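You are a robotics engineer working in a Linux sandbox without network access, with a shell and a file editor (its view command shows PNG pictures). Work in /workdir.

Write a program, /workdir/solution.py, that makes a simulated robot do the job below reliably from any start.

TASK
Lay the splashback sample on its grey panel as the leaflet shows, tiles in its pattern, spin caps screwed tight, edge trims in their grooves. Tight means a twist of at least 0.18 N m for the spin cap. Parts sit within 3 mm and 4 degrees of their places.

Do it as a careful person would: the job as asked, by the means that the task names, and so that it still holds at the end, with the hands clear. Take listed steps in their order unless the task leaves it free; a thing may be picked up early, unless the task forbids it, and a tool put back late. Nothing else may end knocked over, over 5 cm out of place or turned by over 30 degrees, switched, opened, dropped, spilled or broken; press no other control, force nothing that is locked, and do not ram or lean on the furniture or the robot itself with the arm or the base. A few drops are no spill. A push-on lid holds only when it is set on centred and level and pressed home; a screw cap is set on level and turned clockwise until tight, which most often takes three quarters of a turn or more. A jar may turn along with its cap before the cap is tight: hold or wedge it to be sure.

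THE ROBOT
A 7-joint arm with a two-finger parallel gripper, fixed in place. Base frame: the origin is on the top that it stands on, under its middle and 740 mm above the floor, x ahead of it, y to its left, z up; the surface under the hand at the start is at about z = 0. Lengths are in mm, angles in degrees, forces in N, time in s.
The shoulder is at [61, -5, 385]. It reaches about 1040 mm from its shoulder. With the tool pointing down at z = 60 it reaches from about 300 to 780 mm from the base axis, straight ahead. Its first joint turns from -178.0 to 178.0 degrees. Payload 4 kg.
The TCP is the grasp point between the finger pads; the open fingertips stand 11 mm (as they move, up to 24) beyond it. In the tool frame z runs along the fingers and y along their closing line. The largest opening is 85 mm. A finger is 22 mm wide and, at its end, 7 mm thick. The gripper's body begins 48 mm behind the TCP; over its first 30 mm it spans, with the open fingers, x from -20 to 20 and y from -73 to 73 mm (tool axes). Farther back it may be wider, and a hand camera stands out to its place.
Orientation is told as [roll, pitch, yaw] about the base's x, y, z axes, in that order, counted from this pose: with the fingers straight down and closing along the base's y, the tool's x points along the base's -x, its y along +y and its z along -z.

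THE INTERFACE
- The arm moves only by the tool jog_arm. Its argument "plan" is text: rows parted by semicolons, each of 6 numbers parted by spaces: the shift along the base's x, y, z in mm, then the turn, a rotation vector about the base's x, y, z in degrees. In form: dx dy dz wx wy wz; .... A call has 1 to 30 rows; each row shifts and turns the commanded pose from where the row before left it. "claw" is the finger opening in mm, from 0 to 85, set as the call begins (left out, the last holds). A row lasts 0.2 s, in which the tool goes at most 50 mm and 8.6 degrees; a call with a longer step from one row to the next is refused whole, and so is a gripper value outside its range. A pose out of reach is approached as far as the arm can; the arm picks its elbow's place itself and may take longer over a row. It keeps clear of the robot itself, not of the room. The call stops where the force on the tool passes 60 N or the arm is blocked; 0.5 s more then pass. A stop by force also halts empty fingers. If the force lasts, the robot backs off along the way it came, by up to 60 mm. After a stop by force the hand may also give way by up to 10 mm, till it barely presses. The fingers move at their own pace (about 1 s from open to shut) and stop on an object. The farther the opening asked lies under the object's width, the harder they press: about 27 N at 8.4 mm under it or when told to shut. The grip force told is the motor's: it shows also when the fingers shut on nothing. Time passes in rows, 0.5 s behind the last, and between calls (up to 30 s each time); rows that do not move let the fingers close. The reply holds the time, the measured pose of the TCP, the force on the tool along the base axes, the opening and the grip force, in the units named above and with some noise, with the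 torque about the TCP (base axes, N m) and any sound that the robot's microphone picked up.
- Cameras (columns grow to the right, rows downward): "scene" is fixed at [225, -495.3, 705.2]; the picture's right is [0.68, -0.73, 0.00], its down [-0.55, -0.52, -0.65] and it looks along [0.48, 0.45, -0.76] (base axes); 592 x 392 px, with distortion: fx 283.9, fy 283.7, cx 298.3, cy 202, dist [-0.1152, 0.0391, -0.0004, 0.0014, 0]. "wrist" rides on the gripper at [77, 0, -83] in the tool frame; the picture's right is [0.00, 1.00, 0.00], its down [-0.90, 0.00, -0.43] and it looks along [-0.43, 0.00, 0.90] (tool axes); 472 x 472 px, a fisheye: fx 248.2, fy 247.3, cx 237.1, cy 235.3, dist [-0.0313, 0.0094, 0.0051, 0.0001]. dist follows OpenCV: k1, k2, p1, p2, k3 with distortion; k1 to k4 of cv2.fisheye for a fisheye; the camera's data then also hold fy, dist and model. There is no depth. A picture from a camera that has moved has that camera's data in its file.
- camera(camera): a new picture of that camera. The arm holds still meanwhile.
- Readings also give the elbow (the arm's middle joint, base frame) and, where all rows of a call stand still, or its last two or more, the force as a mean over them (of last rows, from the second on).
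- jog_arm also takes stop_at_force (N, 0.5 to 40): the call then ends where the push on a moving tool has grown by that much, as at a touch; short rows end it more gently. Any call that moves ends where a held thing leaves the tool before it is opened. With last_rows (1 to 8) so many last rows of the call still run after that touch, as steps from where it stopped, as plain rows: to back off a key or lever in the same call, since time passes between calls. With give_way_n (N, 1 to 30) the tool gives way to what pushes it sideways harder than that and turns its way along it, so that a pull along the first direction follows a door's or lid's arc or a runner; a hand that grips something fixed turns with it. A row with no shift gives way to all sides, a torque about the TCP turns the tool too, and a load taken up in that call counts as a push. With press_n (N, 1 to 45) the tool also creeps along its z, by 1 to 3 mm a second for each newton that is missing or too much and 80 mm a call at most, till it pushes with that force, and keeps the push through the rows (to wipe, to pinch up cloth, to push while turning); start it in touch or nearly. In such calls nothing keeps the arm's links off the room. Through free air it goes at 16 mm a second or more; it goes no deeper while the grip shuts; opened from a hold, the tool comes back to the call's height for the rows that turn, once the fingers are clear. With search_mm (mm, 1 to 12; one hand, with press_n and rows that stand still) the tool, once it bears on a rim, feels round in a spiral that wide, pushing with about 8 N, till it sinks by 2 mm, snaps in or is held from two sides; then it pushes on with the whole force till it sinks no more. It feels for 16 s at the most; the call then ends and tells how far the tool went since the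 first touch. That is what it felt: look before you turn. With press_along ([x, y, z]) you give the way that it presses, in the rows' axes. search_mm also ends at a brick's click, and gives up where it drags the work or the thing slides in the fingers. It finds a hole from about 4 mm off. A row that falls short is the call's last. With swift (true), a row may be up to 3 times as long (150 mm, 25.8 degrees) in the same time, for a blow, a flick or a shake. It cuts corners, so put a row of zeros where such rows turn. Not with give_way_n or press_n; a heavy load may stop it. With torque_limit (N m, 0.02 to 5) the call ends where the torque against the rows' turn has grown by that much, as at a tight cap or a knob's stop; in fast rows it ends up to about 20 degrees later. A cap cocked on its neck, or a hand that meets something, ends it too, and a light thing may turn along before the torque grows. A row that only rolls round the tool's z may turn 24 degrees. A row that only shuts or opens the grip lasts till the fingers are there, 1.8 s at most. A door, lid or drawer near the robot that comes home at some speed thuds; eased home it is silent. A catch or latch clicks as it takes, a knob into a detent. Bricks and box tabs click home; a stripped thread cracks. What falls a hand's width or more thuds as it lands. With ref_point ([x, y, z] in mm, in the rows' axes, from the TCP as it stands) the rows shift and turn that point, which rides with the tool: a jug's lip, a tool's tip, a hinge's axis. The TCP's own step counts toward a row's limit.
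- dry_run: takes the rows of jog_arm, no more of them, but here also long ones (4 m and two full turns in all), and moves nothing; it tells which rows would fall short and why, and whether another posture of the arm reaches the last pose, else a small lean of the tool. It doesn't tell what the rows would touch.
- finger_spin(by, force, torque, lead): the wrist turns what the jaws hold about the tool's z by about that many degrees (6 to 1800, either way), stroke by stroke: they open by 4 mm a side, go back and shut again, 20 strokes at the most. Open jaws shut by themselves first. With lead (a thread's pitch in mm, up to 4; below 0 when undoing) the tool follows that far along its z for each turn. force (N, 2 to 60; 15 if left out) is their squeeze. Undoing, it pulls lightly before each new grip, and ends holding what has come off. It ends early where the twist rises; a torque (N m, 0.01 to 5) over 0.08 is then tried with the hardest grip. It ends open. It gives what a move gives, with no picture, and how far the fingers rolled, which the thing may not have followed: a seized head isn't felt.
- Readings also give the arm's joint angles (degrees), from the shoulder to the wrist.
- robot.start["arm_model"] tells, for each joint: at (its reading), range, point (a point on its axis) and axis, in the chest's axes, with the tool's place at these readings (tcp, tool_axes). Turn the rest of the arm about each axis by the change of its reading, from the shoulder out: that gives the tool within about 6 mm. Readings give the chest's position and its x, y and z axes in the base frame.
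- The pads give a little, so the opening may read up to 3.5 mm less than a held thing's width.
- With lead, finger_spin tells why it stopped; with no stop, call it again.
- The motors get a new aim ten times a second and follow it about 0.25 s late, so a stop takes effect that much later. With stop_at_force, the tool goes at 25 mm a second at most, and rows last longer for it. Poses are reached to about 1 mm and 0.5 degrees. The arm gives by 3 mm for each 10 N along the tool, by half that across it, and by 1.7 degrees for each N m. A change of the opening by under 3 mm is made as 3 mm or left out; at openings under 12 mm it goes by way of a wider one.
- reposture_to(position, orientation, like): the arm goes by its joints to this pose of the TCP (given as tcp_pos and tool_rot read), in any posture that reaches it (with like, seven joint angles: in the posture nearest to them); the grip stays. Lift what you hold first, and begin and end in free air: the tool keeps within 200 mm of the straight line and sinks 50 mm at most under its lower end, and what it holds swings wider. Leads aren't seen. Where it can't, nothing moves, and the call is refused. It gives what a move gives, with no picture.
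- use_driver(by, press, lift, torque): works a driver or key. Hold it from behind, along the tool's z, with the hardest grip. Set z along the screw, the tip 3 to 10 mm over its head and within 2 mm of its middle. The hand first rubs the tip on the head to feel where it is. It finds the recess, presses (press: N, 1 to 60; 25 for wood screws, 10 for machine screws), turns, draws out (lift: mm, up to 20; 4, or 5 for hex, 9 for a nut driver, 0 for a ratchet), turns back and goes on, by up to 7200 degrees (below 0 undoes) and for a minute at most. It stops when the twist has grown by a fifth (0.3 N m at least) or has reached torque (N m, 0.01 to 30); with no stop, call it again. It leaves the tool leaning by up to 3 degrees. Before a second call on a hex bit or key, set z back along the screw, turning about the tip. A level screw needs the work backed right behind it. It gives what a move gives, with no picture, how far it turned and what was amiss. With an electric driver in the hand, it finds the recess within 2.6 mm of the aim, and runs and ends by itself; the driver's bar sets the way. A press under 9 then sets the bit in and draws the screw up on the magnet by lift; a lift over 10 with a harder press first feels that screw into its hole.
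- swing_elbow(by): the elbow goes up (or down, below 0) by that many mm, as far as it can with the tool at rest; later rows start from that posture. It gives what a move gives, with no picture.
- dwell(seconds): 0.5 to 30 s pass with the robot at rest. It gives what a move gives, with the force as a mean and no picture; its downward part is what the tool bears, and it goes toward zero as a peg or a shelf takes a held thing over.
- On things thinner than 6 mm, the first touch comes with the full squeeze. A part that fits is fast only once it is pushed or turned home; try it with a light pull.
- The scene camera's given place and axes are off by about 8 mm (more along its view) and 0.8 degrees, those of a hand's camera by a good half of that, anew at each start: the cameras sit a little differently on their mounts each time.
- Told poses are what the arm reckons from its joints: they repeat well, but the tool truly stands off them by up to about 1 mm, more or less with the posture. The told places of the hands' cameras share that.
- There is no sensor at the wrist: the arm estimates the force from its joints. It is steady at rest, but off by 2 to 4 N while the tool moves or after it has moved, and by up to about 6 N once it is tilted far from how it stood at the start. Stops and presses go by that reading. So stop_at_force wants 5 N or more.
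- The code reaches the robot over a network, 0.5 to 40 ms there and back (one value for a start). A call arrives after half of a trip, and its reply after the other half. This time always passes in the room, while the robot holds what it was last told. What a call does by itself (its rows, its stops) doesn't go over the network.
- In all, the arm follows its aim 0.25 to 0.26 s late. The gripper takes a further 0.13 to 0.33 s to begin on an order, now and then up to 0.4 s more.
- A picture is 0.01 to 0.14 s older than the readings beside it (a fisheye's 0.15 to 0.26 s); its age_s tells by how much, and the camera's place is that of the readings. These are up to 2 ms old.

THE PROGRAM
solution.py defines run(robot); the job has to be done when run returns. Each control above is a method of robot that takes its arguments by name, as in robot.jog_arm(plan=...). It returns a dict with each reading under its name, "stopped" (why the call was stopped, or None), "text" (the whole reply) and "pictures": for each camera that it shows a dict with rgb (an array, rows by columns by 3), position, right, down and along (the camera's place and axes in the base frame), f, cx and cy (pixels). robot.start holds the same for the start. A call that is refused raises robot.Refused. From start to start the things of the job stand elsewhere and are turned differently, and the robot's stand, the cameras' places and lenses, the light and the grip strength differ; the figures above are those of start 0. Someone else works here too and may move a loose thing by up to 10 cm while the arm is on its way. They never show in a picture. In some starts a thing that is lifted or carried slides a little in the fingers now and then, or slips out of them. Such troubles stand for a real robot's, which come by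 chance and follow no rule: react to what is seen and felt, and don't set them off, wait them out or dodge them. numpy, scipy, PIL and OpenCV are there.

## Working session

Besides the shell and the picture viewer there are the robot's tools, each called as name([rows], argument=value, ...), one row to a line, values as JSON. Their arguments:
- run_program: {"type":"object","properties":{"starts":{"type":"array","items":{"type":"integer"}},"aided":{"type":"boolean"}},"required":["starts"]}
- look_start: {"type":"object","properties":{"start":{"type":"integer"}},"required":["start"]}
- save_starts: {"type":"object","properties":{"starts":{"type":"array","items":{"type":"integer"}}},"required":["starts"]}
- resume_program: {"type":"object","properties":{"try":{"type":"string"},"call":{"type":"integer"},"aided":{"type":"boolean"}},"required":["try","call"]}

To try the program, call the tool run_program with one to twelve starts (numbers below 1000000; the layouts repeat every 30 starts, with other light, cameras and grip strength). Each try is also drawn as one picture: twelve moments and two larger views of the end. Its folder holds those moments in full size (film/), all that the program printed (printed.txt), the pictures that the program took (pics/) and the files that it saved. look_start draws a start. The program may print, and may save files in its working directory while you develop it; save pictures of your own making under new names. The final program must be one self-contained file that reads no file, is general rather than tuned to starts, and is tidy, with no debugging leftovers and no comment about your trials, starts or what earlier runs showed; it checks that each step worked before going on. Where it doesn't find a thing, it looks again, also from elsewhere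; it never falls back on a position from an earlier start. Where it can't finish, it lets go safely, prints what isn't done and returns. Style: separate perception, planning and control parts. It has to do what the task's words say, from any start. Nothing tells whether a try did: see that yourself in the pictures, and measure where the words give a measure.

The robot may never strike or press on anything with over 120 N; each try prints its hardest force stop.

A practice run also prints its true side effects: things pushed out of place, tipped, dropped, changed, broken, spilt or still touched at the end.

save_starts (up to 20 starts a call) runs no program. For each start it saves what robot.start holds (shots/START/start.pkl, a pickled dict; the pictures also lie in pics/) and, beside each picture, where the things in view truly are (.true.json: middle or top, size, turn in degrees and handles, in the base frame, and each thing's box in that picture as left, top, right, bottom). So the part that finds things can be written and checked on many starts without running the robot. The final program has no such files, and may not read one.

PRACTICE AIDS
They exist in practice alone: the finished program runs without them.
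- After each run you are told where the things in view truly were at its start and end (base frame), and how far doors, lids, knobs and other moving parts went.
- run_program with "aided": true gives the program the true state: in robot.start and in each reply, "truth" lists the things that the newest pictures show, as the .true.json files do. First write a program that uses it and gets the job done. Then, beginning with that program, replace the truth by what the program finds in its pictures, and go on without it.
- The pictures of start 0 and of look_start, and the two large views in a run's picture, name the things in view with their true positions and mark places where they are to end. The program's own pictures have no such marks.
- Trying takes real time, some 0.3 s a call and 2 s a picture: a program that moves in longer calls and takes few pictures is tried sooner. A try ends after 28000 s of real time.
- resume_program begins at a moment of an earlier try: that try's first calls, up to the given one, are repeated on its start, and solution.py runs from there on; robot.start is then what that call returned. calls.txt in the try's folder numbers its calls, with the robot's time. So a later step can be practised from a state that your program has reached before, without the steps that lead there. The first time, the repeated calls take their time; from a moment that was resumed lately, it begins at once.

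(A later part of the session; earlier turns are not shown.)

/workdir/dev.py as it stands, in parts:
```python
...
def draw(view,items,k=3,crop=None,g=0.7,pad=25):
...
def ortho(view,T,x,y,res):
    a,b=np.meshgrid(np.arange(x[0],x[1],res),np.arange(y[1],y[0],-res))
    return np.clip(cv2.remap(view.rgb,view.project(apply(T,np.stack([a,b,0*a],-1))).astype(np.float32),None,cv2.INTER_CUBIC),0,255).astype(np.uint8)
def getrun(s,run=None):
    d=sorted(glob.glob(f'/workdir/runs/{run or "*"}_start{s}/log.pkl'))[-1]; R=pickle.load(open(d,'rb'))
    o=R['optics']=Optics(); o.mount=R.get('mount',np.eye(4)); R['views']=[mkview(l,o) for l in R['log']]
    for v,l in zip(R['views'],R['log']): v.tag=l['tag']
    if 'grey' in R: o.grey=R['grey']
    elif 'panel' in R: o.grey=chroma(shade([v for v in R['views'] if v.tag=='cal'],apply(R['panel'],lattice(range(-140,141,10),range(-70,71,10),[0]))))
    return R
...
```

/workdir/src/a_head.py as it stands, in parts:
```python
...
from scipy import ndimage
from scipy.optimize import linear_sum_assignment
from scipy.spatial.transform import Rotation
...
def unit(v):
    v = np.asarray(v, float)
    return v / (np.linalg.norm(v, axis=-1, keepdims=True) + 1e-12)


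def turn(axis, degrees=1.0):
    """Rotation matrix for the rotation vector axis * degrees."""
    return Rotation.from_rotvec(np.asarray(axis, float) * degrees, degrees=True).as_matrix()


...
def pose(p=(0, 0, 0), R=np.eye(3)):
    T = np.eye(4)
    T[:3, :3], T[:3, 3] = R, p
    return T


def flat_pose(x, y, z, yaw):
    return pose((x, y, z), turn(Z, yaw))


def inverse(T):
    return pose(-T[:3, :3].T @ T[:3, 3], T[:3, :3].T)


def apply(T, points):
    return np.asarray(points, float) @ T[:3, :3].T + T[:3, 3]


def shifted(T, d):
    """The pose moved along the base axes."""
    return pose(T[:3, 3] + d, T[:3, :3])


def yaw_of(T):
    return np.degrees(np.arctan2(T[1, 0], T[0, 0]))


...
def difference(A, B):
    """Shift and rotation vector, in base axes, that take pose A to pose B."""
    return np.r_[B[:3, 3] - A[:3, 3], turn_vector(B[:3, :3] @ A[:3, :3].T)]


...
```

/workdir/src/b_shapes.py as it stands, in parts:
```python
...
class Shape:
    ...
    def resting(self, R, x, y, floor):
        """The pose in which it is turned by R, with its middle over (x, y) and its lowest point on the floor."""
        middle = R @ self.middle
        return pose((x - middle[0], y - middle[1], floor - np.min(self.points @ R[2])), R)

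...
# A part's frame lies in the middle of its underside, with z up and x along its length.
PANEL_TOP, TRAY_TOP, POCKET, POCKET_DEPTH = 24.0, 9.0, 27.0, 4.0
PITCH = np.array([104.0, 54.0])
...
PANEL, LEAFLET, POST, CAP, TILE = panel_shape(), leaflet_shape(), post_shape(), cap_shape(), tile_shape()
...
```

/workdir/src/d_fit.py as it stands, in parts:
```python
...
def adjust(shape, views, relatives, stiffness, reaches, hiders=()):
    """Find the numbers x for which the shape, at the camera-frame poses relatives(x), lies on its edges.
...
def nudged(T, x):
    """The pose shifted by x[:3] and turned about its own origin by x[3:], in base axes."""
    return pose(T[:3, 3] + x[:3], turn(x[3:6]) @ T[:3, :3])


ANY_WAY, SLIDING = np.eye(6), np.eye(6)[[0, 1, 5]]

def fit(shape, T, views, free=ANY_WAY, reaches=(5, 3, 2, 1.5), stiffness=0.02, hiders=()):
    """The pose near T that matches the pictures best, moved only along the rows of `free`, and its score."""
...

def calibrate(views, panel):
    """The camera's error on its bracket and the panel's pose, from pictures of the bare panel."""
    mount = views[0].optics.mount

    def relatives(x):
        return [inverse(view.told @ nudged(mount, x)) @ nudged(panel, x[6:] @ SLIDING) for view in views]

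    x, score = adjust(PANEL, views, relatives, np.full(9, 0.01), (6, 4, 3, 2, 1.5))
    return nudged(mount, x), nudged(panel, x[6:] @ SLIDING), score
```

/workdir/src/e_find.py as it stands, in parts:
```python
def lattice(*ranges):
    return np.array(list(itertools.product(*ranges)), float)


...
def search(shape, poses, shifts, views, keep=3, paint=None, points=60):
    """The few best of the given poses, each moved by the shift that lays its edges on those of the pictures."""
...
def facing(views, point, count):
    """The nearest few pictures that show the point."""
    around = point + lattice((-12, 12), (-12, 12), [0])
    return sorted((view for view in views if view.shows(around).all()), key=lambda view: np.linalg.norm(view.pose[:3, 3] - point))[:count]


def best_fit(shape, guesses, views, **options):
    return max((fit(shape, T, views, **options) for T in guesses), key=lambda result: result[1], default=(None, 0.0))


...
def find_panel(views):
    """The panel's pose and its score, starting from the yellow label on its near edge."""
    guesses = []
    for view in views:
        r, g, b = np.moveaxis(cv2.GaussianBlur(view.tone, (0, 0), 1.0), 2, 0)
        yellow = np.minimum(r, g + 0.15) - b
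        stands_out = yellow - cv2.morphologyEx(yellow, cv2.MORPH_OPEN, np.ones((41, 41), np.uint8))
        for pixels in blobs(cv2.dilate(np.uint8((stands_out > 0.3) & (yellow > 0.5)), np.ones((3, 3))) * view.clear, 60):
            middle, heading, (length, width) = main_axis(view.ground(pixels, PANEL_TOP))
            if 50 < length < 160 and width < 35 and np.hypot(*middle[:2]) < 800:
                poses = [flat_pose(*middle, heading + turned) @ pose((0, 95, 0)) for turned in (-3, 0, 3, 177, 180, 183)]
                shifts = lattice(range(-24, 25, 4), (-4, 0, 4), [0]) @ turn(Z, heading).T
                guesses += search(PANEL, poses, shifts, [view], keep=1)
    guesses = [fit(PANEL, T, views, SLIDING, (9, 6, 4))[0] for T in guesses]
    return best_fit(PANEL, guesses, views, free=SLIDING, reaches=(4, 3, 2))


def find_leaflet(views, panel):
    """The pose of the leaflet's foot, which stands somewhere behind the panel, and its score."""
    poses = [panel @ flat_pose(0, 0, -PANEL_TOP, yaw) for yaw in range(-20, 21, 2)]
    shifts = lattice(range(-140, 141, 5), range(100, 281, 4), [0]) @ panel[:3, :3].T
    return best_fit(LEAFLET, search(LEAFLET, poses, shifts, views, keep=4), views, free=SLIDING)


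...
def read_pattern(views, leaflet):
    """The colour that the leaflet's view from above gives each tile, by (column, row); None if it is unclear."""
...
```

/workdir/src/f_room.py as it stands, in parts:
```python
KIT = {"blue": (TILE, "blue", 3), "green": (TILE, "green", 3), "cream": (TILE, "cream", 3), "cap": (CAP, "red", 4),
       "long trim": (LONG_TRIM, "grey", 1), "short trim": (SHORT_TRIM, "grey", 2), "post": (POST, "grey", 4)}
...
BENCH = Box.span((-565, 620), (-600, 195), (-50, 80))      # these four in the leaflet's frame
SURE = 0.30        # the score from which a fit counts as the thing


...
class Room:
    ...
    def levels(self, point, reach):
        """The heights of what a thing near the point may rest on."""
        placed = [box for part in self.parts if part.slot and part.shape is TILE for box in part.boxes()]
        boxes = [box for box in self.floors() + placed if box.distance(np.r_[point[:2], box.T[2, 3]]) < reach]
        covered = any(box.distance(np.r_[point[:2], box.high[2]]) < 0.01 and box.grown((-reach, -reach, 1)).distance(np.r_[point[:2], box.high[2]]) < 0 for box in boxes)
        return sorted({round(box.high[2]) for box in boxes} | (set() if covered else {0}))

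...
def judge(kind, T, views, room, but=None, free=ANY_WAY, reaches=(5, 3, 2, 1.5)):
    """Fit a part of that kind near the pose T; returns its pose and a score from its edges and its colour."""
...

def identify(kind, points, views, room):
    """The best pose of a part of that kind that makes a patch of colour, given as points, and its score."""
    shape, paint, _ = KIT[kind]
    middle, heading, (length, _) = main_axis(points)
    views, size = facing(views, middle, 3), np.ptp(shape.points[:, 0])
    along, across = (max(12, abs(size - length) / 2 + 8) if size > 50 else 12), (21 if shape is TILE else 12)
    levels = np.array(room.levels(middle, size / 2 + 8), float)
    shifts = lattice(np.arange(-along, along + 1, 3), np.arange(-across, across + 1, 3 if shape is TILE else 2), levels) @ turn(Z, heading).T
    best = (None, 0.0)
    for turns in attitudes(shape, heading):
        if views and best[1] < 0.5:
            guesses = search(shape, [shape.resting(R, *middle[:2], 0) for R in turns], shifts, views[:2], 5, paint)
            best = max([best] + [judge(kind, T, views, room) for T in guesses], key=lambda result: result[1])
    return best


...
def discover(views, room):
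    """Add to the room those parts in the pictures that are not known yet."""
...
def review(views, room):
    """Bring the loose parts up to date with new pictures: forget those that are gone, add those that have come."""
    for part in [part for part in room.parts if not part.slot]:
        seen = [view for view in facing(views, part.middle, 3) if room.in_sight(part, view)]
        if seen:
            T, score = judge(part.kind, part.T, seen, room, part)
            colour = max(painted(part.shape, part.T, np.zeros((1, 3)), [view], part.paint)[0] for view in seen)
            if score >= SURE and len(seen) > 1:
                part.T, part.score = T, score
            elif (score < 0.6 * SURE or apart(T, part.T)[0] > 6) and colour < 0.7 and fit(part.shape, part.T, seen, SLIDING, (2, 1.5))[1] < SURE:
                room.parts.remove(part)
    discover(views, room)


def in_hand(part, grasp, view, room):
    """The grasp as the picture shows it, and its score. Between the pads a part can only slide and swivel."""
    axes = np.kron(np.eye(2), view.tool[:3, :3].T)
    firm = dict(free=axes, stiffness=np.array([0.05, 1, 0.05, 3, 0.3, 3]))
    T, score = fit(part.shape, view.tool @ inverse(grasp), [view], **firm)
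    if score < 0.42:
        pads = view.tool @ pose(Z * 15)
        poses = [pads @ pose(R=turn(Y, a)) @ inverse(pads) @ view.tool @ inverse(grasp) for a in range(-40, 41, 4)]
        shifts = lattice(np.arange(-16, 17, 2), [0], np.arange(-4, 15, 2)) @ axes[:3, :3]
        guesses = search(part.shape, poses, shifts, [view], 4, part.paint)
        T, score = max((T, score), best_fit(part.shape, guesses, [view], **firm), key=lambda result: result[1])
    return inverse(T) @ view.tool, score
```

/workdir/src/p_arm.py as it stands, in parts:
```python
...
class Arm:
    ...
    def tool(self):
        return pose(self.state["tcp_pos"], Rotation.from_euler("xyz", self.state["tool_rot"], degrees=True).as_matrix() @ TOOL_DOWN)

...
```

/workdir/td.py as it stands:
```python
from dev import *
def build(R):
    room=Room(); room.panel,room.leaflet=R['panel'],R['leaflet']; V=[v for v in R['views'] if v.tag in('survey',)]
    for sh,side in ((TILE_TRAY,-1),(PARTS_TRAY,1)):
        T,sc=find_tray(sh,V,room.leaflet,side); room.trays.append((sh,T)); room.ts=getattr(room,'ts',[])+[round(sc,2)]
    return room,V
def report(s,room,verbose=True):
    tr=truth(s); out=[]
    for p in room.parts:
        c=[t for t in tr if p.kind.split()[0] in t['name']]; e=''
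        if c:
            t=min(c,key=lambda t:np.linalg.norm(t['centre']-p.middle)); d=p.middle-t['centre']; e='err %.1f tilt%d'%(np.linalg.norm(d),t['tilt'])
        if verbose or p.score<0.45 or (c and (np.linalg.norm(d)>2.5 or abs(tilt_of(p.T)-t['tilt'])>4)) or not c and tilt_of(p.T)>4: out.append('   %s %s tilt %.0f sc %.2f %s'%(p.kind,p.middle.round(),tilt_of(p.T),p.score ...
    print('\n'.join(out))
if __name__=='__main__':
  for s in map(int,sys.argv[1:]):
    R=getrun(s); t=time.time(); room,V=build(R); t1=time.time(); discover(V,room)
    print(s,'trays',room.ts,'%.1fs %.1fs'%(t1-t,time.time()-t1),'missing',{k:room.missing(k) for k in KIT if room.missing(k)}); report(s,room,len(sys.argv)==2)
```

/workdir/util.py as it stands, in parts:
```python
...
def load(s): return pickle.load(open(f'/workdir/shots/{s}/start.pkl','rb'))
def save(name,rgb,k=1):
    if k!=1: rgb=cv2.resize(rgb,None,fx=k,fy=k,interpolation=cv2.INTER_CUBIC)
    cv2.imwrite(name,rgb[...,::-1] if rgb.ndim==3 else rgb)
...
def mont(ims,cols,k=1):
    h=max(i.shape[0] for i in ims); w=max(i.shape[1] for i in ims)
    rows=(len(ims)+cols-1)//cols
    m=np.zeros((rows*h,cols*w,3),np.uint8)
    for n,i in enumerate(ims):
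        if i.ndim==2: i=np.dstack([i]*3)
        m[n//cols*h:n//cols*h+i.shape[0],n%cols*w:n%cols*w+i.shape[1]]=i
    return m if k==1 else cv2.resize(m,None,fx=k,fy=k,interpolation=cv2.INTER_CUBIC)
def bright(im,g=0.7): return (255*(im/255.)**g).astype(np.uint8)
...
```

```bash
cd /workdir && sed -n '/===== far left post/,/===== far right post/p' runs/009_start27/trace.txt | sed 's/joints allow.*//' | cut -c1-250 | tail -24; sed -n '/===== near right post/,/===== left tile/p' runs/009_start27/trace.txt | sed 's/joints allow.*//' | grep -A4 homed | cut -c1-250; head -30 runs/009_start29/trace.txt | grep -v dwel | cut -c1-160
```

```text
   72 repo 124.2 [621.5, 81.9, 159.9] [-0.1, -0.3, 139.9] F [0.3, -1.5, -0.7] M 0.1 g 12.9 22.5 [8, 49, 0, 78, -1, 53, -48]   
   73 repo 127.0 [314.2, 225.3, 159.9] [0.2, -0.3, -179.6] F [1.3, -1.2, -2.0] M -0.02 g 12.9 23.3 [42, 29, 0, 125, 0, 26, -40]   
   74 repo 128.3 [314.2, 225.2, 93.1] [0.0, 0.0, -179.7] F [1.0, -1.8, -0.2] M 0.12 g 12.9 22.7 [42, 40, 0, 127, -1, 13, -40]   
   75 dwel 129.3 [314.5, 225.4, 93.6] [0.0, 0.0, -179.7] F [1.0, -1.9, -0.2] M 0.11 g 12.9 22.4  {'seconds': 0.5}  mean force: [0.98, -1.83, -0.18]
   pic 20
# sight 0.39 [ 0.52 -0.42 -2.03  0.06 -1.02  0.18] panel 0.83 [-0.47 -0.03 -0.25  0.    0.    0.01]
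   77 jog_ 130.4 [311.5, 224.8, 74.1] [-0.1, 1.5, -179.1] F [-1.7, -3.0, -1.2] M 0.04 g 12.9 23.3    
   78 dwel 131.4 [311.7, 225.0, 74.6] [-0.2, 1.5, -179.2] F [-1.7, -3.0, -1.2] M 0.05 g 12.9 23.0  {'seconds': 0.5}  mean force: [-1.63, -2.98, -1.16]
   pic 21
# sight 0.42 [0.31 0.04 0.41 0.18 0.44 0.16] panel 0.82 [-0.59  0.11 -0.25  0.    0.    0.04]
   80 jog_ 132.6 [312.2, 225.0, 69.1] [0.1, 1.1, -179.1] F [-0.2, -0.4, 0.8] M 0.16 g 12.9 22.7    
   81 jog_ 133.7 [311.4, 225.4, 69.6] [-0.1, 1.2, -179.1] F [-1.1, -2.4, 2.1] M 0.08 g 12.9 22.5    
   82 jog_ 134.8 [312.2, 225.2, 68.9] [0.4, 1.2, -179.2] F [1.9, -1.5, 4.7] M 0.09 g 12.9 22.7    
   83 jog_ 135.9 [311.1, 224.0, 69.4] [-0.2, 0.9, -179.2] F [1.9, 0.6, 7.8] M 0.08 g 12.9 23.1    
# homed [ 0.54  0.91 -0.89 -0.33 -0.23  0.03]
   84 jog_ 137.1 [310.5, 223.4, 69.3] [-0.1, 0.9, -179.2] F [2.6, -0.6, -0.4] M -0.03 g 12.9 22.2  {'stop_at_force': 6.0} stopped in row 3: the force on the tool changed by as much as was asked; the commanded pose now lies on the row's line, as far a
# lowered True [ 1.14  1.51 -7.79 -0.23 -0.23  0.04]
   85 jog_ 138.2 [310.5, 223.4, 69.2] [-0.1, 0.9, -179.2] F [2.4, -0.6, -0.8] M -0.06 g 21.4 0.0  {'claw': 22.0}  mean force: [2.45, -0.68, -0.64] 
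   86 jog_ 139.9 [309.8, 223.2, 124.8] [-0.1, 1.0, -179.2] F [-1.0, -1.7, -1.2] M 0.05 g 21.4 0.2    
   87 jog_ 141.4 [309.9, 223.3, 124.5] [-0.1, 1.0, -179.2] F [-0.5, -1.5, -1.5] M 0.04 g 85.0 0.0  {'claw': 85.0}  mean force: [-0.55, -1.48, -1.6] 
   88 dwel 142.4 [309.9, 223.3, 124.5] [-0.1, 1.0, -179.2] F [-0.6, -1.5, -1.6] M 0.06 g 85.0 0.0  {'seconds': 0.5}  mean force: [-0.55, -1.49, -1.6]
   pic 22
# RESULT far left post 0.38 [-0.4   0.12 -0.44  2.12 -0.4  -0.36]
# ===== far right post 89
# homed [ 0.27  0.23 -0.25  0.23 -0.07  0.06]
   181 jog_ 260.0 [352.1, 114.0, 69.1] [0.7, -2.2, -179.9] F [-1.2, 0.1, 0.7] M -0.01 g 12.9 22.8  {'stop_at_force': 6.0} stopped in row 5: the force on the tool changed by as much as was asked; the commanded pose now lies on the row's line, as far a
# lowered True [ 0.27 -0.37 -2.45  0.13 -0.07  0.07]
   182 jog_ 260.9 [352.2, 114.0, 69.0] [0.7, -2.2, -179.9] F [-1.0, -0.1, 0.6] M -0.02 g 21.4 0.1  {'claw': 22.0}  mean force: [-1.04, -0.02, 0.58] 
   183 jog_ 262.6 [352.2, 114.0, 124.9] [0.7, -2.1, -179.9] F [-0.5, -2.2, -0.2] M -0.07 g 21.4 0.1    
--
# homed [ 0.52  0.2   0.31 -0.24 -0.05 -0.21]
   214 jog_ 307.0 [333.6, 168.4, 55.2] [-0.5, -0.7, 135.8] F [-0.1, 0.0, 1.9] M 0.11 g 49.9 22.7  {'stop_at_force': 6.0} stopped in row 22: the force on the tool changed by as much as was asked; the commanded pose now lies on the row's line, as far a
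# lowered True [ 0.02 -0.2  -3.79 -0.31 -0.12 -0.21]
   215 jog_ 308.1 [333.6, 168.3, 55.1] [-0.5, -0.7, 135.8] F [-0.3, -0.3, 1.7] M 0.1 g 60.5 0.1  {'claw': 60.0}  mean force: [-0.21, -0.3, 1.68] 
   216 jog_ 309.8 [333.2, 167.3, 111.1] [-0.6, -0.6, 135.8] F [-1.1, -1.0, 0.4] M 0.07 g 60.5 0.0    
   1 jog_ 0.9 [503.1, 168.2, 340.3] [0.1, -0.1, 0.0] F [0.1, -0.2, 0.1] M 0.06 g 85.1 0.1  {'claw': 85.0}  joints allow a turn about the tool's z of: [360.0, -7
   2 repo 3.2 [437.0, -39.4, 346.7] [0.0, -0.3, -30.1] F [-0.9, 1.4, 1.2] M 0.21 g 85.1 0.1 [-39, 18, -42, 102, 13, 65, 142]   
   pic 0
   5 repo 6.8 [489.8, 148.6, 317.0] [0.1, 0.1, -30.1] F [0.4, -0.3, 2.1] M 0.04 g 85.1 0.0 [-2, 28, -31, 92, 15, 65, 117]   
   pic 1
   8 repo 10.3 [543.6, -2.4, 317.2] [-0.2, 0.2, -90.0] F [0.6, 1.2, 1.2] M 0.14 g 85.1 0.1 [-2, 28, -2, 86, 1, 66, 90]   
   pic 2
   11 repo 14.9 [528.0, -8.5, 105.9] [-0.2, 0.2, -44.4] F [0.2, -0.7, 1.1] M 0.14 g 85.1 0.0 [-3, 46, -3, 102, 4, 33, 133]   
   pic 3
   14 repo 18.9 [445.2, -32.4, 105.9] [0.1, 0.0, -89.3] F [-0.4, 1.3, -0.1] M 0.09 g 85.1 0.0 [-5, 40, 0, 118, 0, 22, 95]   
   pic 4
   17 repo 23.6 [389.9, 46.5, 106.0] [0.2, -0.1, -134.3] F [-0.1, 1.6, 0.4] M 0.03 g 85.1 0.0 [8, 37, 0, 128, 2, 14, 36]   
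   pic 5
   20 repo 28.4 [310.2, 100.4, 106.5] [-0.1, 0.1, -179.6] F [0.9, -0.3, 0.8] M 0.08 g 85.1 0.0 [22, 35, 1, 140, -5, 5, -16]   
   pic 6
   23 repo 33.1 [332.6, 182.9, 105.7] [0.1, 0.2, 135.9] F [-0.6, 0.2, 0.4] M 0.14 g 85.1 0.0 [34, 37, 1, 129, 0, 14, -78]   
   pic 7
# calibrate 0.36 [ 2.21  4.65 -5.82  1.08 -0.69 -0.41] [426.98  87.99  24.  ] -43.82
   REFUSED reposture_to [ 56. 315. 187.] [  90.   23.    0.  128.   -0.   29. -135.] it found no way there; nothing moved
   27 repo 40.7 [165.5, 207.3, 186.9] [-0.2, 0.0, -45.0] F [0.5, 0.4, 1.6] M 0.09 g 85.1 0.1 [30, 22, -40, 141, 33, 26, 36]   
   pic 8
```

```bash
cd /workdir && cat > t1.py <<'E'
from dev import *
R=getrun(29); V=[v for v in R['views'] if v.tag=='cal']
save('v/a.png',mont([draw(v,[(PANEL,R['panel'])],k=1) for v in V]+[draw(R['views'][2],[(PANEL,R['panel'])],k=1)],3))
E
python3 t1.py
```

```text
(no output)
```

View /workdir/v/a.png

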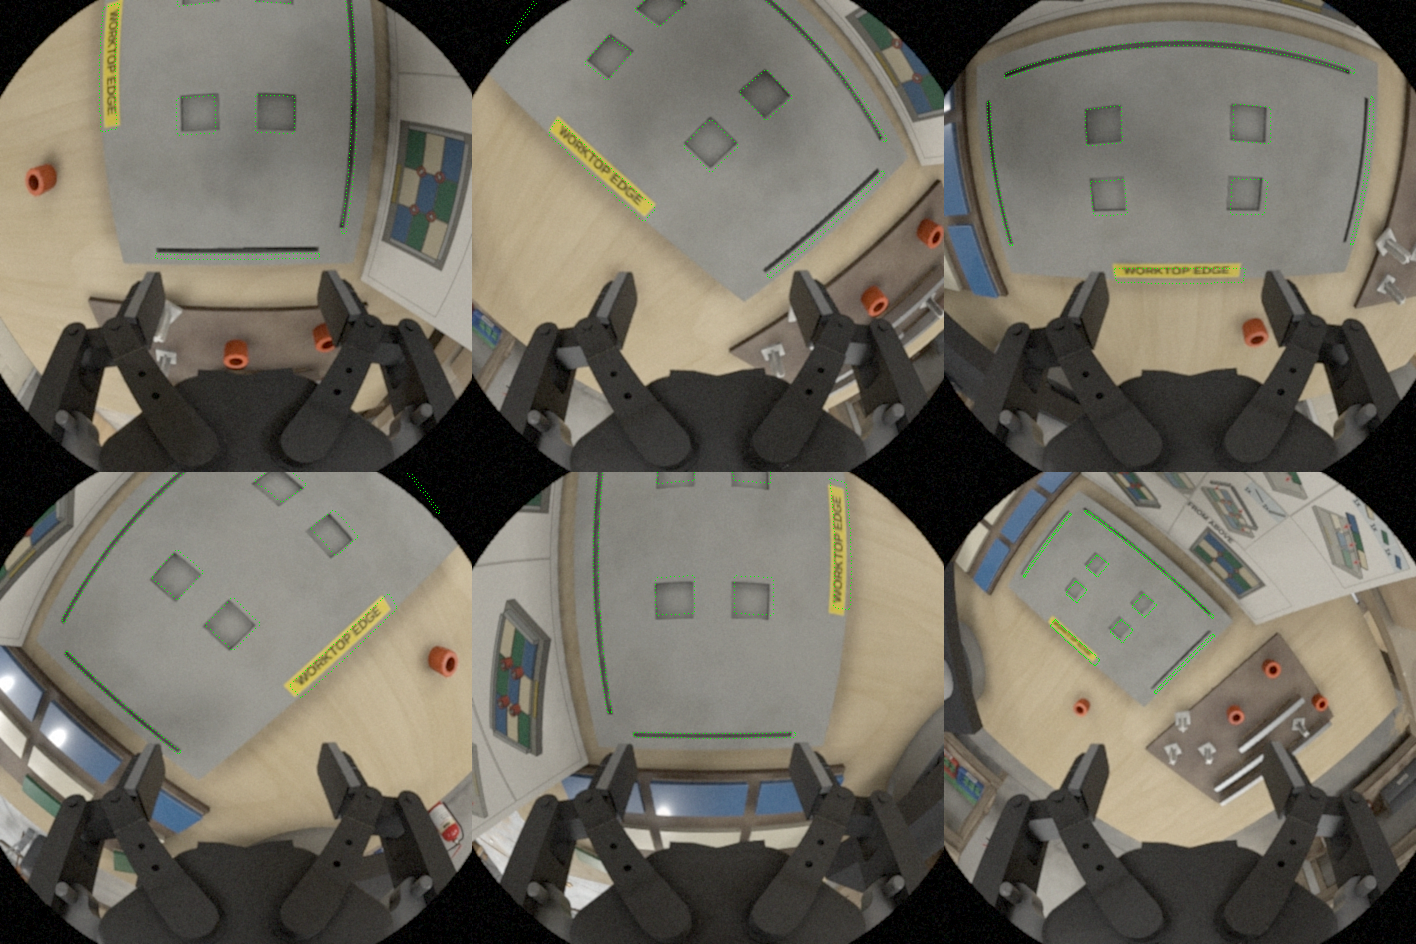

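```bash
cd /workdir && cat > t1.py <<'E'
from dev import *
for s in (29,27,1,20,26):
    R=getrun(s); V=[v for v in R['views'] if v.tag=='cal']; H=[v for v in R['views'] if v.tag=='high']
    print(s,difference(np.eye(4),R['mount']))
    R['optics'].mount=np.eye(4)
    panel,sc=fit(PANEL,R['panel'],H[1:],SLIDING,(9,6,4,2)); print(' high',sc,panel[:3,3],yaw_of(panel))
    t=time.time()
    # every view on its own
    own=[]
    for v in V:
        g=search(PANEL,[panel@flat_pose(0,0,z,a) for a in (-1.5,0,1.5) for z in (-8,-4,0,4,8)],lattice(np.arange(-14,15,2),np.arange(-14,15,2),[0]),[v],keep=2,points=150)
        T,sc=best_fit(PANEL,g,[v],reaches=(4,3,2,1.5)); own.append(T); print('  ',round(sc,2),difference(panel,T))
    print(time.time()-t)
E
python3 t1.py; python3 - <<'E'
import json
print(json.load(open('/workdir/shots/27/pics/000_wrist.true.json'))['things'][:3])
E
```

```text
29 [ 2.21  4.65 -5.82  1.08 -0.69 -0.41]
 high 0.3288217211326574 [429.91  87.32  24.  ] -44.430262817217695
   0.77 [ -1.45   3.11 -11.97  -0.01   0.4    0.17]
   0.76 [ -2.44   1.21 -12.02  -0.09   0.16   0.1 ]
   0.82 [ -4.57   1.1  -12.1    0.17   0.23   0.12]
   0.83 [ -6.2    2.7  -11.96   0.29   0.06   0.12]
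   0.83 [ -6.36   5.04 -11.8    0.02  -0.05   0.1 ]
0.2774536609649658
27 [-0.55  1.41  6.56  0.05  0.38  0.37]
 high 0.46874310961232646 [326.94 169.08  24.  ] -44.42817638590143
   0.78 [ 2.12  1.96  5.4  -0.37  0.43  0.02]
   0.76 [ 4.72  4.11  5.07 -0.36  0.38 -0.04]
   0.84 [ 7.92  3.61  5.11  0.19  0.51 -0.02]
   0.77 [ 9.52 -0.76  5.64  0.36 -0.17 -0.06]
   0.83 [ 9.11 -1.99  5.3   0.3  -0.3  -0.11]
0.29185938835144043
1 [ 1.59  1.5  -1.74 -0.1   0.82  0.12]
 high 0.7177893227062816 [259.74 133.87  24.  ] -90.05113611094228
   0.85 [-5.24 -6.32 -1.37  0.07  1.1  -0.05]
   0.87 [-3.56 -3.6  -1.98  0.66  0.5  -0.03]
   0.86 [-0.67 -3.18 -2.95  0.73 -0.02 -0.08]
   0.89 [ 1.71 -5.42 -3.63  0.58 -0.21  0.01]
   0.84 [ 2.39 -8.21 -1.84 -0.33 -0.59 -0.16]
0.25751519203186035
20 [-2.21  3.04 -2.88  0.24 -0.67  0.33]
 high 0.5722360623976215 [334.5 159.4  24. ] -89.68673041886773
   0.86 [ 2.81  6.11 -3.81 -0.   -0.31  0.12]
   0.86 [ 2.8   2.76 -4.08 -0.56  0.38  0.06]
   0.86 [ 0.54  1.36 -4.01 -0.45  0.44  0.07]
   0.81 [-1.4   2.02 -4.31 -0.18  0.68 -0.01]
   0.83 [-3.    4.47 -3.92  0.05  0.83 -0.08]
0.26910901069641113
26 [ 0.81  0.01 -0.84  0.21  0.21  0.16]
 high 0.7798684124724865 [357.45  43.48  24.  ] -42.97344436744001
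   0.74 [ 2.56 -2.79 -0.63 -0.12  0.29 -0.01]
   0.72 [ 1.23 -1.91 -1.17 -0.49  0.09 -0.03]
   0.82 [ 1.   -0.81 -0.71  0.02  0.36  0.03]
   0.75 [ 2.02  0.48  0.39  0.35 -0.26 -0.17]
   0.8 [ 3.11  0.74 -1.02  0.13  0.02 -0.04]
0.2701244354248047
[{'name': 'cement backer panel', 'centre': [332.0, 169.0, 12.0], 'size': [350.0, 210.0, 24.0], 'yaw': -45.0, 'tilt': 0, 'foot_top_z': [0.0, 24.0], 'box': [70, 7, 346, 266]}, {'name': 'green splashback tile', 'centre': [-98.0, 405.0, 10.0], 'size': [100.0, 50.0, 10.0], 'yaw': -9.0, 'tilt': 5, 'foot_top_z': [0.0, 20.0]}, {'name': 'cream splashback tile', 'centre': [47.0, 323.0, 14.0], 'size': [100.0, 50.0, 10.0], 'yaw': 45.0, 'tilt': 0, 'foot_top_z': [9.0, 19.0], 'box': [270, -40, 346, 1]}]
```

```bash
cd /workdir && python3 - <<'E'
import re
s=open('src/d_fit.py').read()
i=s.index('def calibrate(views, panel):')
s=s[:i].rstrip()+'\n'
open('src/d_fit.py','w').write(s)
s=open('src/e_find.py').read()
new='''def calibrate(views, panel):
    """Work out the camera's error on its bracket from pictures of the panel; returns the panel's pose and a score."""
    optics, shifts = views[0].optics, lattice(range(-16, 17, 2), range(-16, 17, 2), [0])
    poses = [panel @ flat_pose(0, 0, z, yaw) for z in range(-12, 13, 4) for yaw in (-1.5, 0, 1.5)]
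    fits = [(view, *best_fit(PANEL, search(PANEL, poses, shifts, [view], 2, points=150), [view])) for view in views]
    seen = [(view, inverse(view.pose) @ T) for view, T, score in fits if score > SURE]
    if not seen:
        return panel, 0.0

    def misfit(x):
        errors = [difference(view.told @ nudged(np.eye(4), x) @ T, nudged(panel, x[6:] @ SLIDING)) for view, T in seen]
        return np.r_[np.ravel(errors * np.array([1, 1, 1, 2, 2, 2])), x[:6] / [4, 4, 8, 0.5, 0.5, 0.5]]

    def relatives(x):
        return [inverse(view.told @ nudged(mount, x)) @ nudged(panel, x[6:] @ SLIDING) for view, _ in seen]

    x = least_squares(misfit, np.zeros(9), loss="soft_l1").x
    mount, panel = nudged(np.eye(4), x), nudged(panel, x[6:] @ SLIDING)
    x, score = adjust(PANEL, [view for view, _ in seen], relatives, np.r_[0.2, 0.2, 0.05, 5, 5, 5, 0, 0, 0], (4, 3, 2, 1.5))
    optics.mount = nudged(mount, x)
    return nudged(panel, x[6:] @ SLIDING), score


def find_leaflet('''
s=s.replace('def find_leaflet(',new)
s=s.replace('''    guesses = [fit(PANEL, T, views, SLIDING, (9, 6, 4))[0] for T in guesses]
    return best_fit(PANEL, guesses, views, free=SLIDING, reaches=(4, 3, 2))''','''    T, score = best_fit(PANEL, guesses, views, free=RISING, reaches=(9, 6, 4, 3, 2))
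    return (T if T is None else shifted(T, Z * (PANEL_TOP - T[2, 3]))), score''')
open('src/e_find.py','w').write(s)
s=open('src/d_fit.py').read()
s=s.replace('ANY_WAY, SLIDING = np.eye(6), np.eye(6)[[0, 1, 5]]','ANY_WAY, SLIDING, RISING = np.eye(6), np.eye(6)[[0, 1, 5]], np.eye(6)[[0, 1, 2, 5]]\nSURE = 0.30        # the score from which a fit counts as the thing')
open('src/d_fit.py','w').write(s)
s=open('src/f_room.py').read()
s=s.replace('SURE = 0.30        # the score from which a fit counts as the thing\n','')
open('src/f_room.py','w').write(s)
s=open('src/a_head.py').read()
s=s.replace('import linear_sum_assignment','import least_squares, linear_sum_assignment')
open('src/a_head.py','w').write(s)
E
cat > t1.py <<'E'
from dev import *
for s in (29,27,1,20,26):
    R=getrun(s); V=[v for v in R['views'] if v.tag=='cal']; H=[v for v in R['views'] if v.tag=='high']
    print(s,difference(np.eye(4),R['mount'])); t=time.time()
    R['optics'].mount=np.eye(4)
    panel,sc=find_panel(H[:1]); print(' found',sc)
    for n in (2,3):
        panel,sc=calibrate(H[1:n],panel); L,ls=find_leaflet(H[1:n],panel); print(' high',round(sc,2),panel[:3,3],round(yaw_of(panel),2),difference(np.eye(4),R['optics'].mount),'leaf',round(ls,2),L[:3,3],read_pattern(H[1:n],L) is not None)
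    panel,sc=calibrate(V,panel); L,ls=find_leaflet(H[1:],panel); print(' cal',round(sc,2),panel[:3,3],round(yaw_of(panel),2),difference(np.eye(4),R['optics'].mount),'leaf',round(ls,2),L[:3,3],time.time()-t)
R=getrun(27); ims=[]
for n in (20,21,27,33,39):
    v=R['views'][n]; ims.append(cv2.resize(bright(v.rgb[170:330,156:316].astype(np.uint8),0.7),None,fx=3,fy=3,interpolation=cv2.INTER_CUBIC))
save('v/a.png',mont(ims[:3],3))
E
python3 t1.py
```

```text
29 [ 2.21  4.65 -5.82  1.08 -0.69 -0.41]
 found 0.853830546561403
 high 0.86 [425.15  91.67  24.  ] -44.38 [  0.01   0.85 -13.28  -0.15   0.    -0.  ] leaf 0.75 [517.66 188.14   0.  ] True
 high 0.85 [426.24  91.8   24.  ] -44.33 [ -0.61   2.17 -13.17  -0.09   0.17   0.06] leaf 0.77 [517.98 189.02   0.  ] True
 cal 0.81 [426.07  91.3   24.  ] -44.6 [ -2.27   2.63 -12.02  -0.07   0.15   0.36] leaf 0.67 [517.28 188.29   0.  ] 1.9422640800476074
27 [-0.55  1.41  6.56  0.05  0.38  0.37]
 found 0.8699987923170255
 high 0.89 [330.16 169.02  24.  ] -44.46 [ 0.   -0.53  5.29  0.01  0.31  0.14] leaf 0.77 [445.39 257.78   0.  ] True
 high 0.9 [331.87 170.11  24.  ] -44.23 [ 0.73  1.18  5.46  0.15  0.52 -0.01] leaf 0.74 [445.73 260.33   0.  ] True
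 cal 0.8 [332.55 169.16  24.  ] -44.63 [-0.52  1.42  6.56  0.06  0.38  0.35] leaf 0.68 [445.83 258.39   0.  ] 1.8766930103302002
1 [ 1.59  1.5  -1.74 -0.1   0.82  0.12]
 found 0.7930559269608539
 high 0.81 [265.36 128.66  24.  ] -90.0 [ 0.01  0.41 -4.17  0.63  0.67  0.28] leaf 0.79 [456.33 116.28   0.  ] True
 high 0.83 [267.15 128.31  24.  ] -90.02 [-0.04  0.32 -4.04  0.9   0.73  0.32] leaf 0.64 [458.46 117.76   0.  ] True
 cal 0.85 [258.29 126.19  24.  ] -89.86 [ 1.59  1.5  -1.74 -0.1   0.82  0.12] leaf 0.74 [448.31 117.64   0.  ] 1.8437018394470215
20 [-2.21  3.04 -2.88  0.24 -0.67  0.33]
 found 0.7832803262508228
 high 0.86 [337.83 160.88  24.  ] -89.72 [-0.    0.44 -4.02  0.26 -0.26 -0.12] leaf 0.77 [501.32 162.36   0.  ] True
 high 0.84 [337.63 162.8   24.  ] -90.15 [-0.01  0.41 -4.11  0.3  -0.58  0.21] leaf 0.69 [500.96 164.81   0.  ] True
 cal 0.83 [334.28 164.63  24.  ] -90.21 [-2.2   3.03 -2.89  0.24 -0.67  0.32] leaf 0.69 [497.6  166.92   0.  ] 1.9874083995819092
26 [ 0.81  0.01 -0.84  0.21  0.21  0.16]
 found 0.822650351249939
 high 0.84 [361.09  41.38  24.  ] -42.98 [ 0.    0.05 -0.47  0.08  0.49  0.21] leaf 0.78 [519.92 185.76   0.  ] True
 high 0.83 [359.67  43.49  24.  ] -43.17 [-0.03  0.27 -1.26  0.19  0.15  0.27] leaf 0.7 [517.89 188.57   0.  ] True
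 cal 0.76 [360.35  42.41  24.  ] -43.01 [ 0.82 -0.02 -0.85  0.2   0.21  0.15] leaf 0.69 [518.28 188.18   0.  ] 1.94148588180542
```

View /workdir/v/a.png

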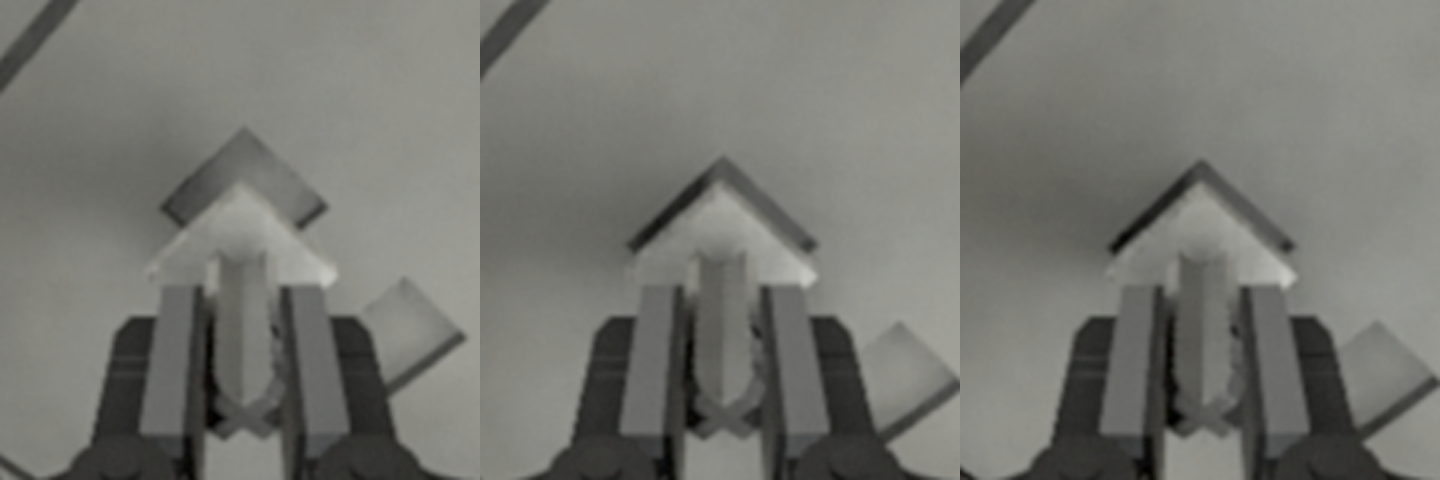

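```bash
cd /workdir
python3 - <<'E'
s=open('src/f_room.py').read()
i=s.index('def in_hand(')
s=s[:i]+'''def in_hand(part, grasp, view):
    """The grasp as the picture shows it, and its score. Between the pads a part can only slide and swivel."""
    axes, believed = np.kron(np.eye(2), view.tool[:3, :3].T), view.tool @ inverse(grasp)
    kept = fit(part.shape, believed, [view], axes, (3, 2, 1.5), np.array([1.5, 3, 5, 8, 4, 6]))
    pads = view.tool @ pose(Z * 15)
    poses = [pads @ pose(R=turn(Y, a)) @ inverse(pads) @ believed for a in range(-42, 43, 3)]
    shifts = lattice(np.arange(-14, 15, 2), [0], np.arange(-4, 15, 2)) @ axes[:3, :3]
    guesses = [believed] + search(part.shape, poses, shifts, [view], 3, part.paint)
    slid = best_fit(part.shape, guesses, [view], free=axes, stiffness=np.array([0.05, 2, 0.05, 5, 0.1, 5]))
    T, score = slid if slid[1] > 1.15 * kept[1] + 0.03 else kept
    return inverse(T) @ view.tool, score
'''
s=s.replace('''def identify(''','''def settle(kind, T, score, views, room, but=None):
    """A part that seems to lie flat on a known level is fitted again as doing so, which is more exact."""
    shape, axis = KIT[kind][0], np.argmax(np.abs(T[2, :3]))
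    up, middle = T[:3, axis] * np.sign(T[2, axis]), apply(T, shape.middle)
    if up[2] > np.cos(np.radians(7)):
        R = turn(unit(np.cross(up, Z)), np.degrees(np.arccos(min(up[2], 1)))) @ T[:3, :3]
        flat = [shape.resting(R, *middle[:2], level) for level in room.levels(middle, 12)]
        for guess in flat:
            if abs(apply(guess, shape.middle)[2] - middle[2]) < 4:
                level, level_score = judge(kind, guess, views, room, but, SLIDING, (4, 2, 1.5))
                if level_score > 0.8 * score:
                    return level, max(score, level_score)
    return T, score


def identify(''')
s=s.replace('''            best = max([best] + [judge(kind, T, views, room) for T in guesses], key=lambda result: result[1])
    return best''','''            best = max([best] + [judge(kind, T, views, room) for T in guesses], key=lambda result: result[1])
    return settle(kind, *best, views, room) if best[1] else best''')
s=s.replace('''            T, score = judge(part.kind, part.T, seen, room, part)
''','''            T, score = settle(part.kind, *judge(part.kind, part.T, seen, room, part), seen, room, part)
''')
open('src/f_room.py','w').write(s)
s=open('src/b_shapes.py').read()
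s=s.replace('24.0, 9.0, 27.0, 4.0','24.0, 9.0, 27.0, 5.5')
open('src/b_shapes.py','w').write(s)
E
cat > t1.py <<'E'
from td import *
for s in (27,):
    R=getrun(s); room,V=build(R); discover(V,room); report(s,room)
    for p in room.parts:
        if p.kind in('post','cap') or 'trim' in p.kind:
            print(p.kind,judge(p.kind,p.T,facing(V,p.middle,3),room,p)[0][:3,3],p.T[:3,3])
ims=[]
R=getrun(29); V=R['views']
for n,c in ((3,(40,178)),(5,(310,332)),(7,(460,190))):
    pass
E
python3 t1.py
```

```text
   blue [185. 345.  14.] tilt 0 sc 0.63 err 1.6 tilt0
   blue [104. 265.  14.] tilt 0 sc 0.60 err 2.1 tilt0
   blue [265. 425.  14.] tilt 0 sc 0.54 err 1.3 tilt0
   green [ 31. 442.  14.] tilt 0 sc 0.72 err 1.2 tilt0
   green [-101.  405.    5.] tilt 0 sc 0.44 err 5.7 tilt5
   green [128. 563.  14.] tilt 7 sc 0.38 err 15.5 tilt8
   cap [517. -17.  23.] tilt 1 sc 0.54 
   cap [728.  58.  20.] tilt 0 sc 0.66 
   cap [484. -66.  23.] tilt 1 sc 0.62 
   cap [304. -77.  11.] tilt 0 sc 0.56 
   cream [ 46. 324.  14.] tilt 0 sc 0.72 err 1.3 tilt0
   cream [206. 484.  14.] tilt 0 sc 0.72 err 1.1 tilt0
   cream [126. 404.  14.] tilt 0 sc 0.69 err 1.2 tilt0
   post [622.  81.  31.] tilt 0 sc 0.59 err 1.4 tilt0
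   post [596. -15.  31.] tilt 0 sc 0.56 err 1.3 tilt0
   post [734. -18.  31.] tilt 0 sc 0.60 err 1.6 tilt0
   post [ 465. -126.   31.] tilt 0 sc 0.58 err 1.8 tilt0
   short trim [651. -24.  22.] tilt 0 sc 0.79 err 1.9 tilt0
   short trim [ 612. -128.   22.] tilt 0 sc 0.81 err 1.8 tilt0
   long trim [ 661. -205.    8.] tilt 95 sc 0.59 
cap [517.13 -17.12  11.69] [517.16 -17.04  11.62]
cap [727.57  58.13  10.77] [728.02  58.21   9.  ]
cap [483.96 -65.47  11.6 ] [483.95 -65.5   11.6 ]
cap [303.71 -77.15   0.76] [303.65 -77.05   0.  ]
post [622.26  80.38  10.83] [622.13  80.65   9.  ]
post [596.27 -14.83  10.51] [596.13 -14.79   9.  ]
post [734.65 -18.72  10.25] [734.46 -18.44   9.  ]
post [ 464.74 -126.15    9.36] [ 464.75 -126.22    9.  ]
short trim [652.49 -26.08   9.22] [650.99 -24.47   9.  ]
short trim [ 610.74 -126.45    9.51] [ 611.79 -127.54    9.  ]
long trim [ 668.28 -215.58    9.31] [ 668.32 -215.48    9.27]
```

```bash
cd /workdir && cat > t1.py <<'E'
from td import *
R=getrun(27); V=R['views']; ims=[]
for c in ((517,-17,20),(728,58,20),(484,-66,20),(304,-77,11)):
    c=np.array(c,float); F=facing(V,c,30); el=[np.degrees(np.arcsin(unit(v.pose[:3,3]-c)[2])) for v in F]
    pick=F[:2]+[v for v,e in zip(F[2:],el[2:]) if e<55][:2]
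    pick+=[pick[-1]]*(4-len(pick))
    for v in pick:
        d=unit(c-v.pose[:3,3]); r=unit(np.cross(d,Z)); u=np.cross(r,d); T=pose(c,np.array([r,u,-d]).T)
        im=bright(ortho(v,T,(-25,25),(-25,25),0.25),0.75).copy(); cv2.putText(im,'%d el%d'%(np.linalg.norm(c-v.pose[:3,3]),np.degrees(np.arcsin(-d[2]))),(2,12),0,0.4,(255,255,0)); ims.append(im)
save('v/a.png',mont(ims,4))
E
python3 t1.py
```

```text
(no output)
```

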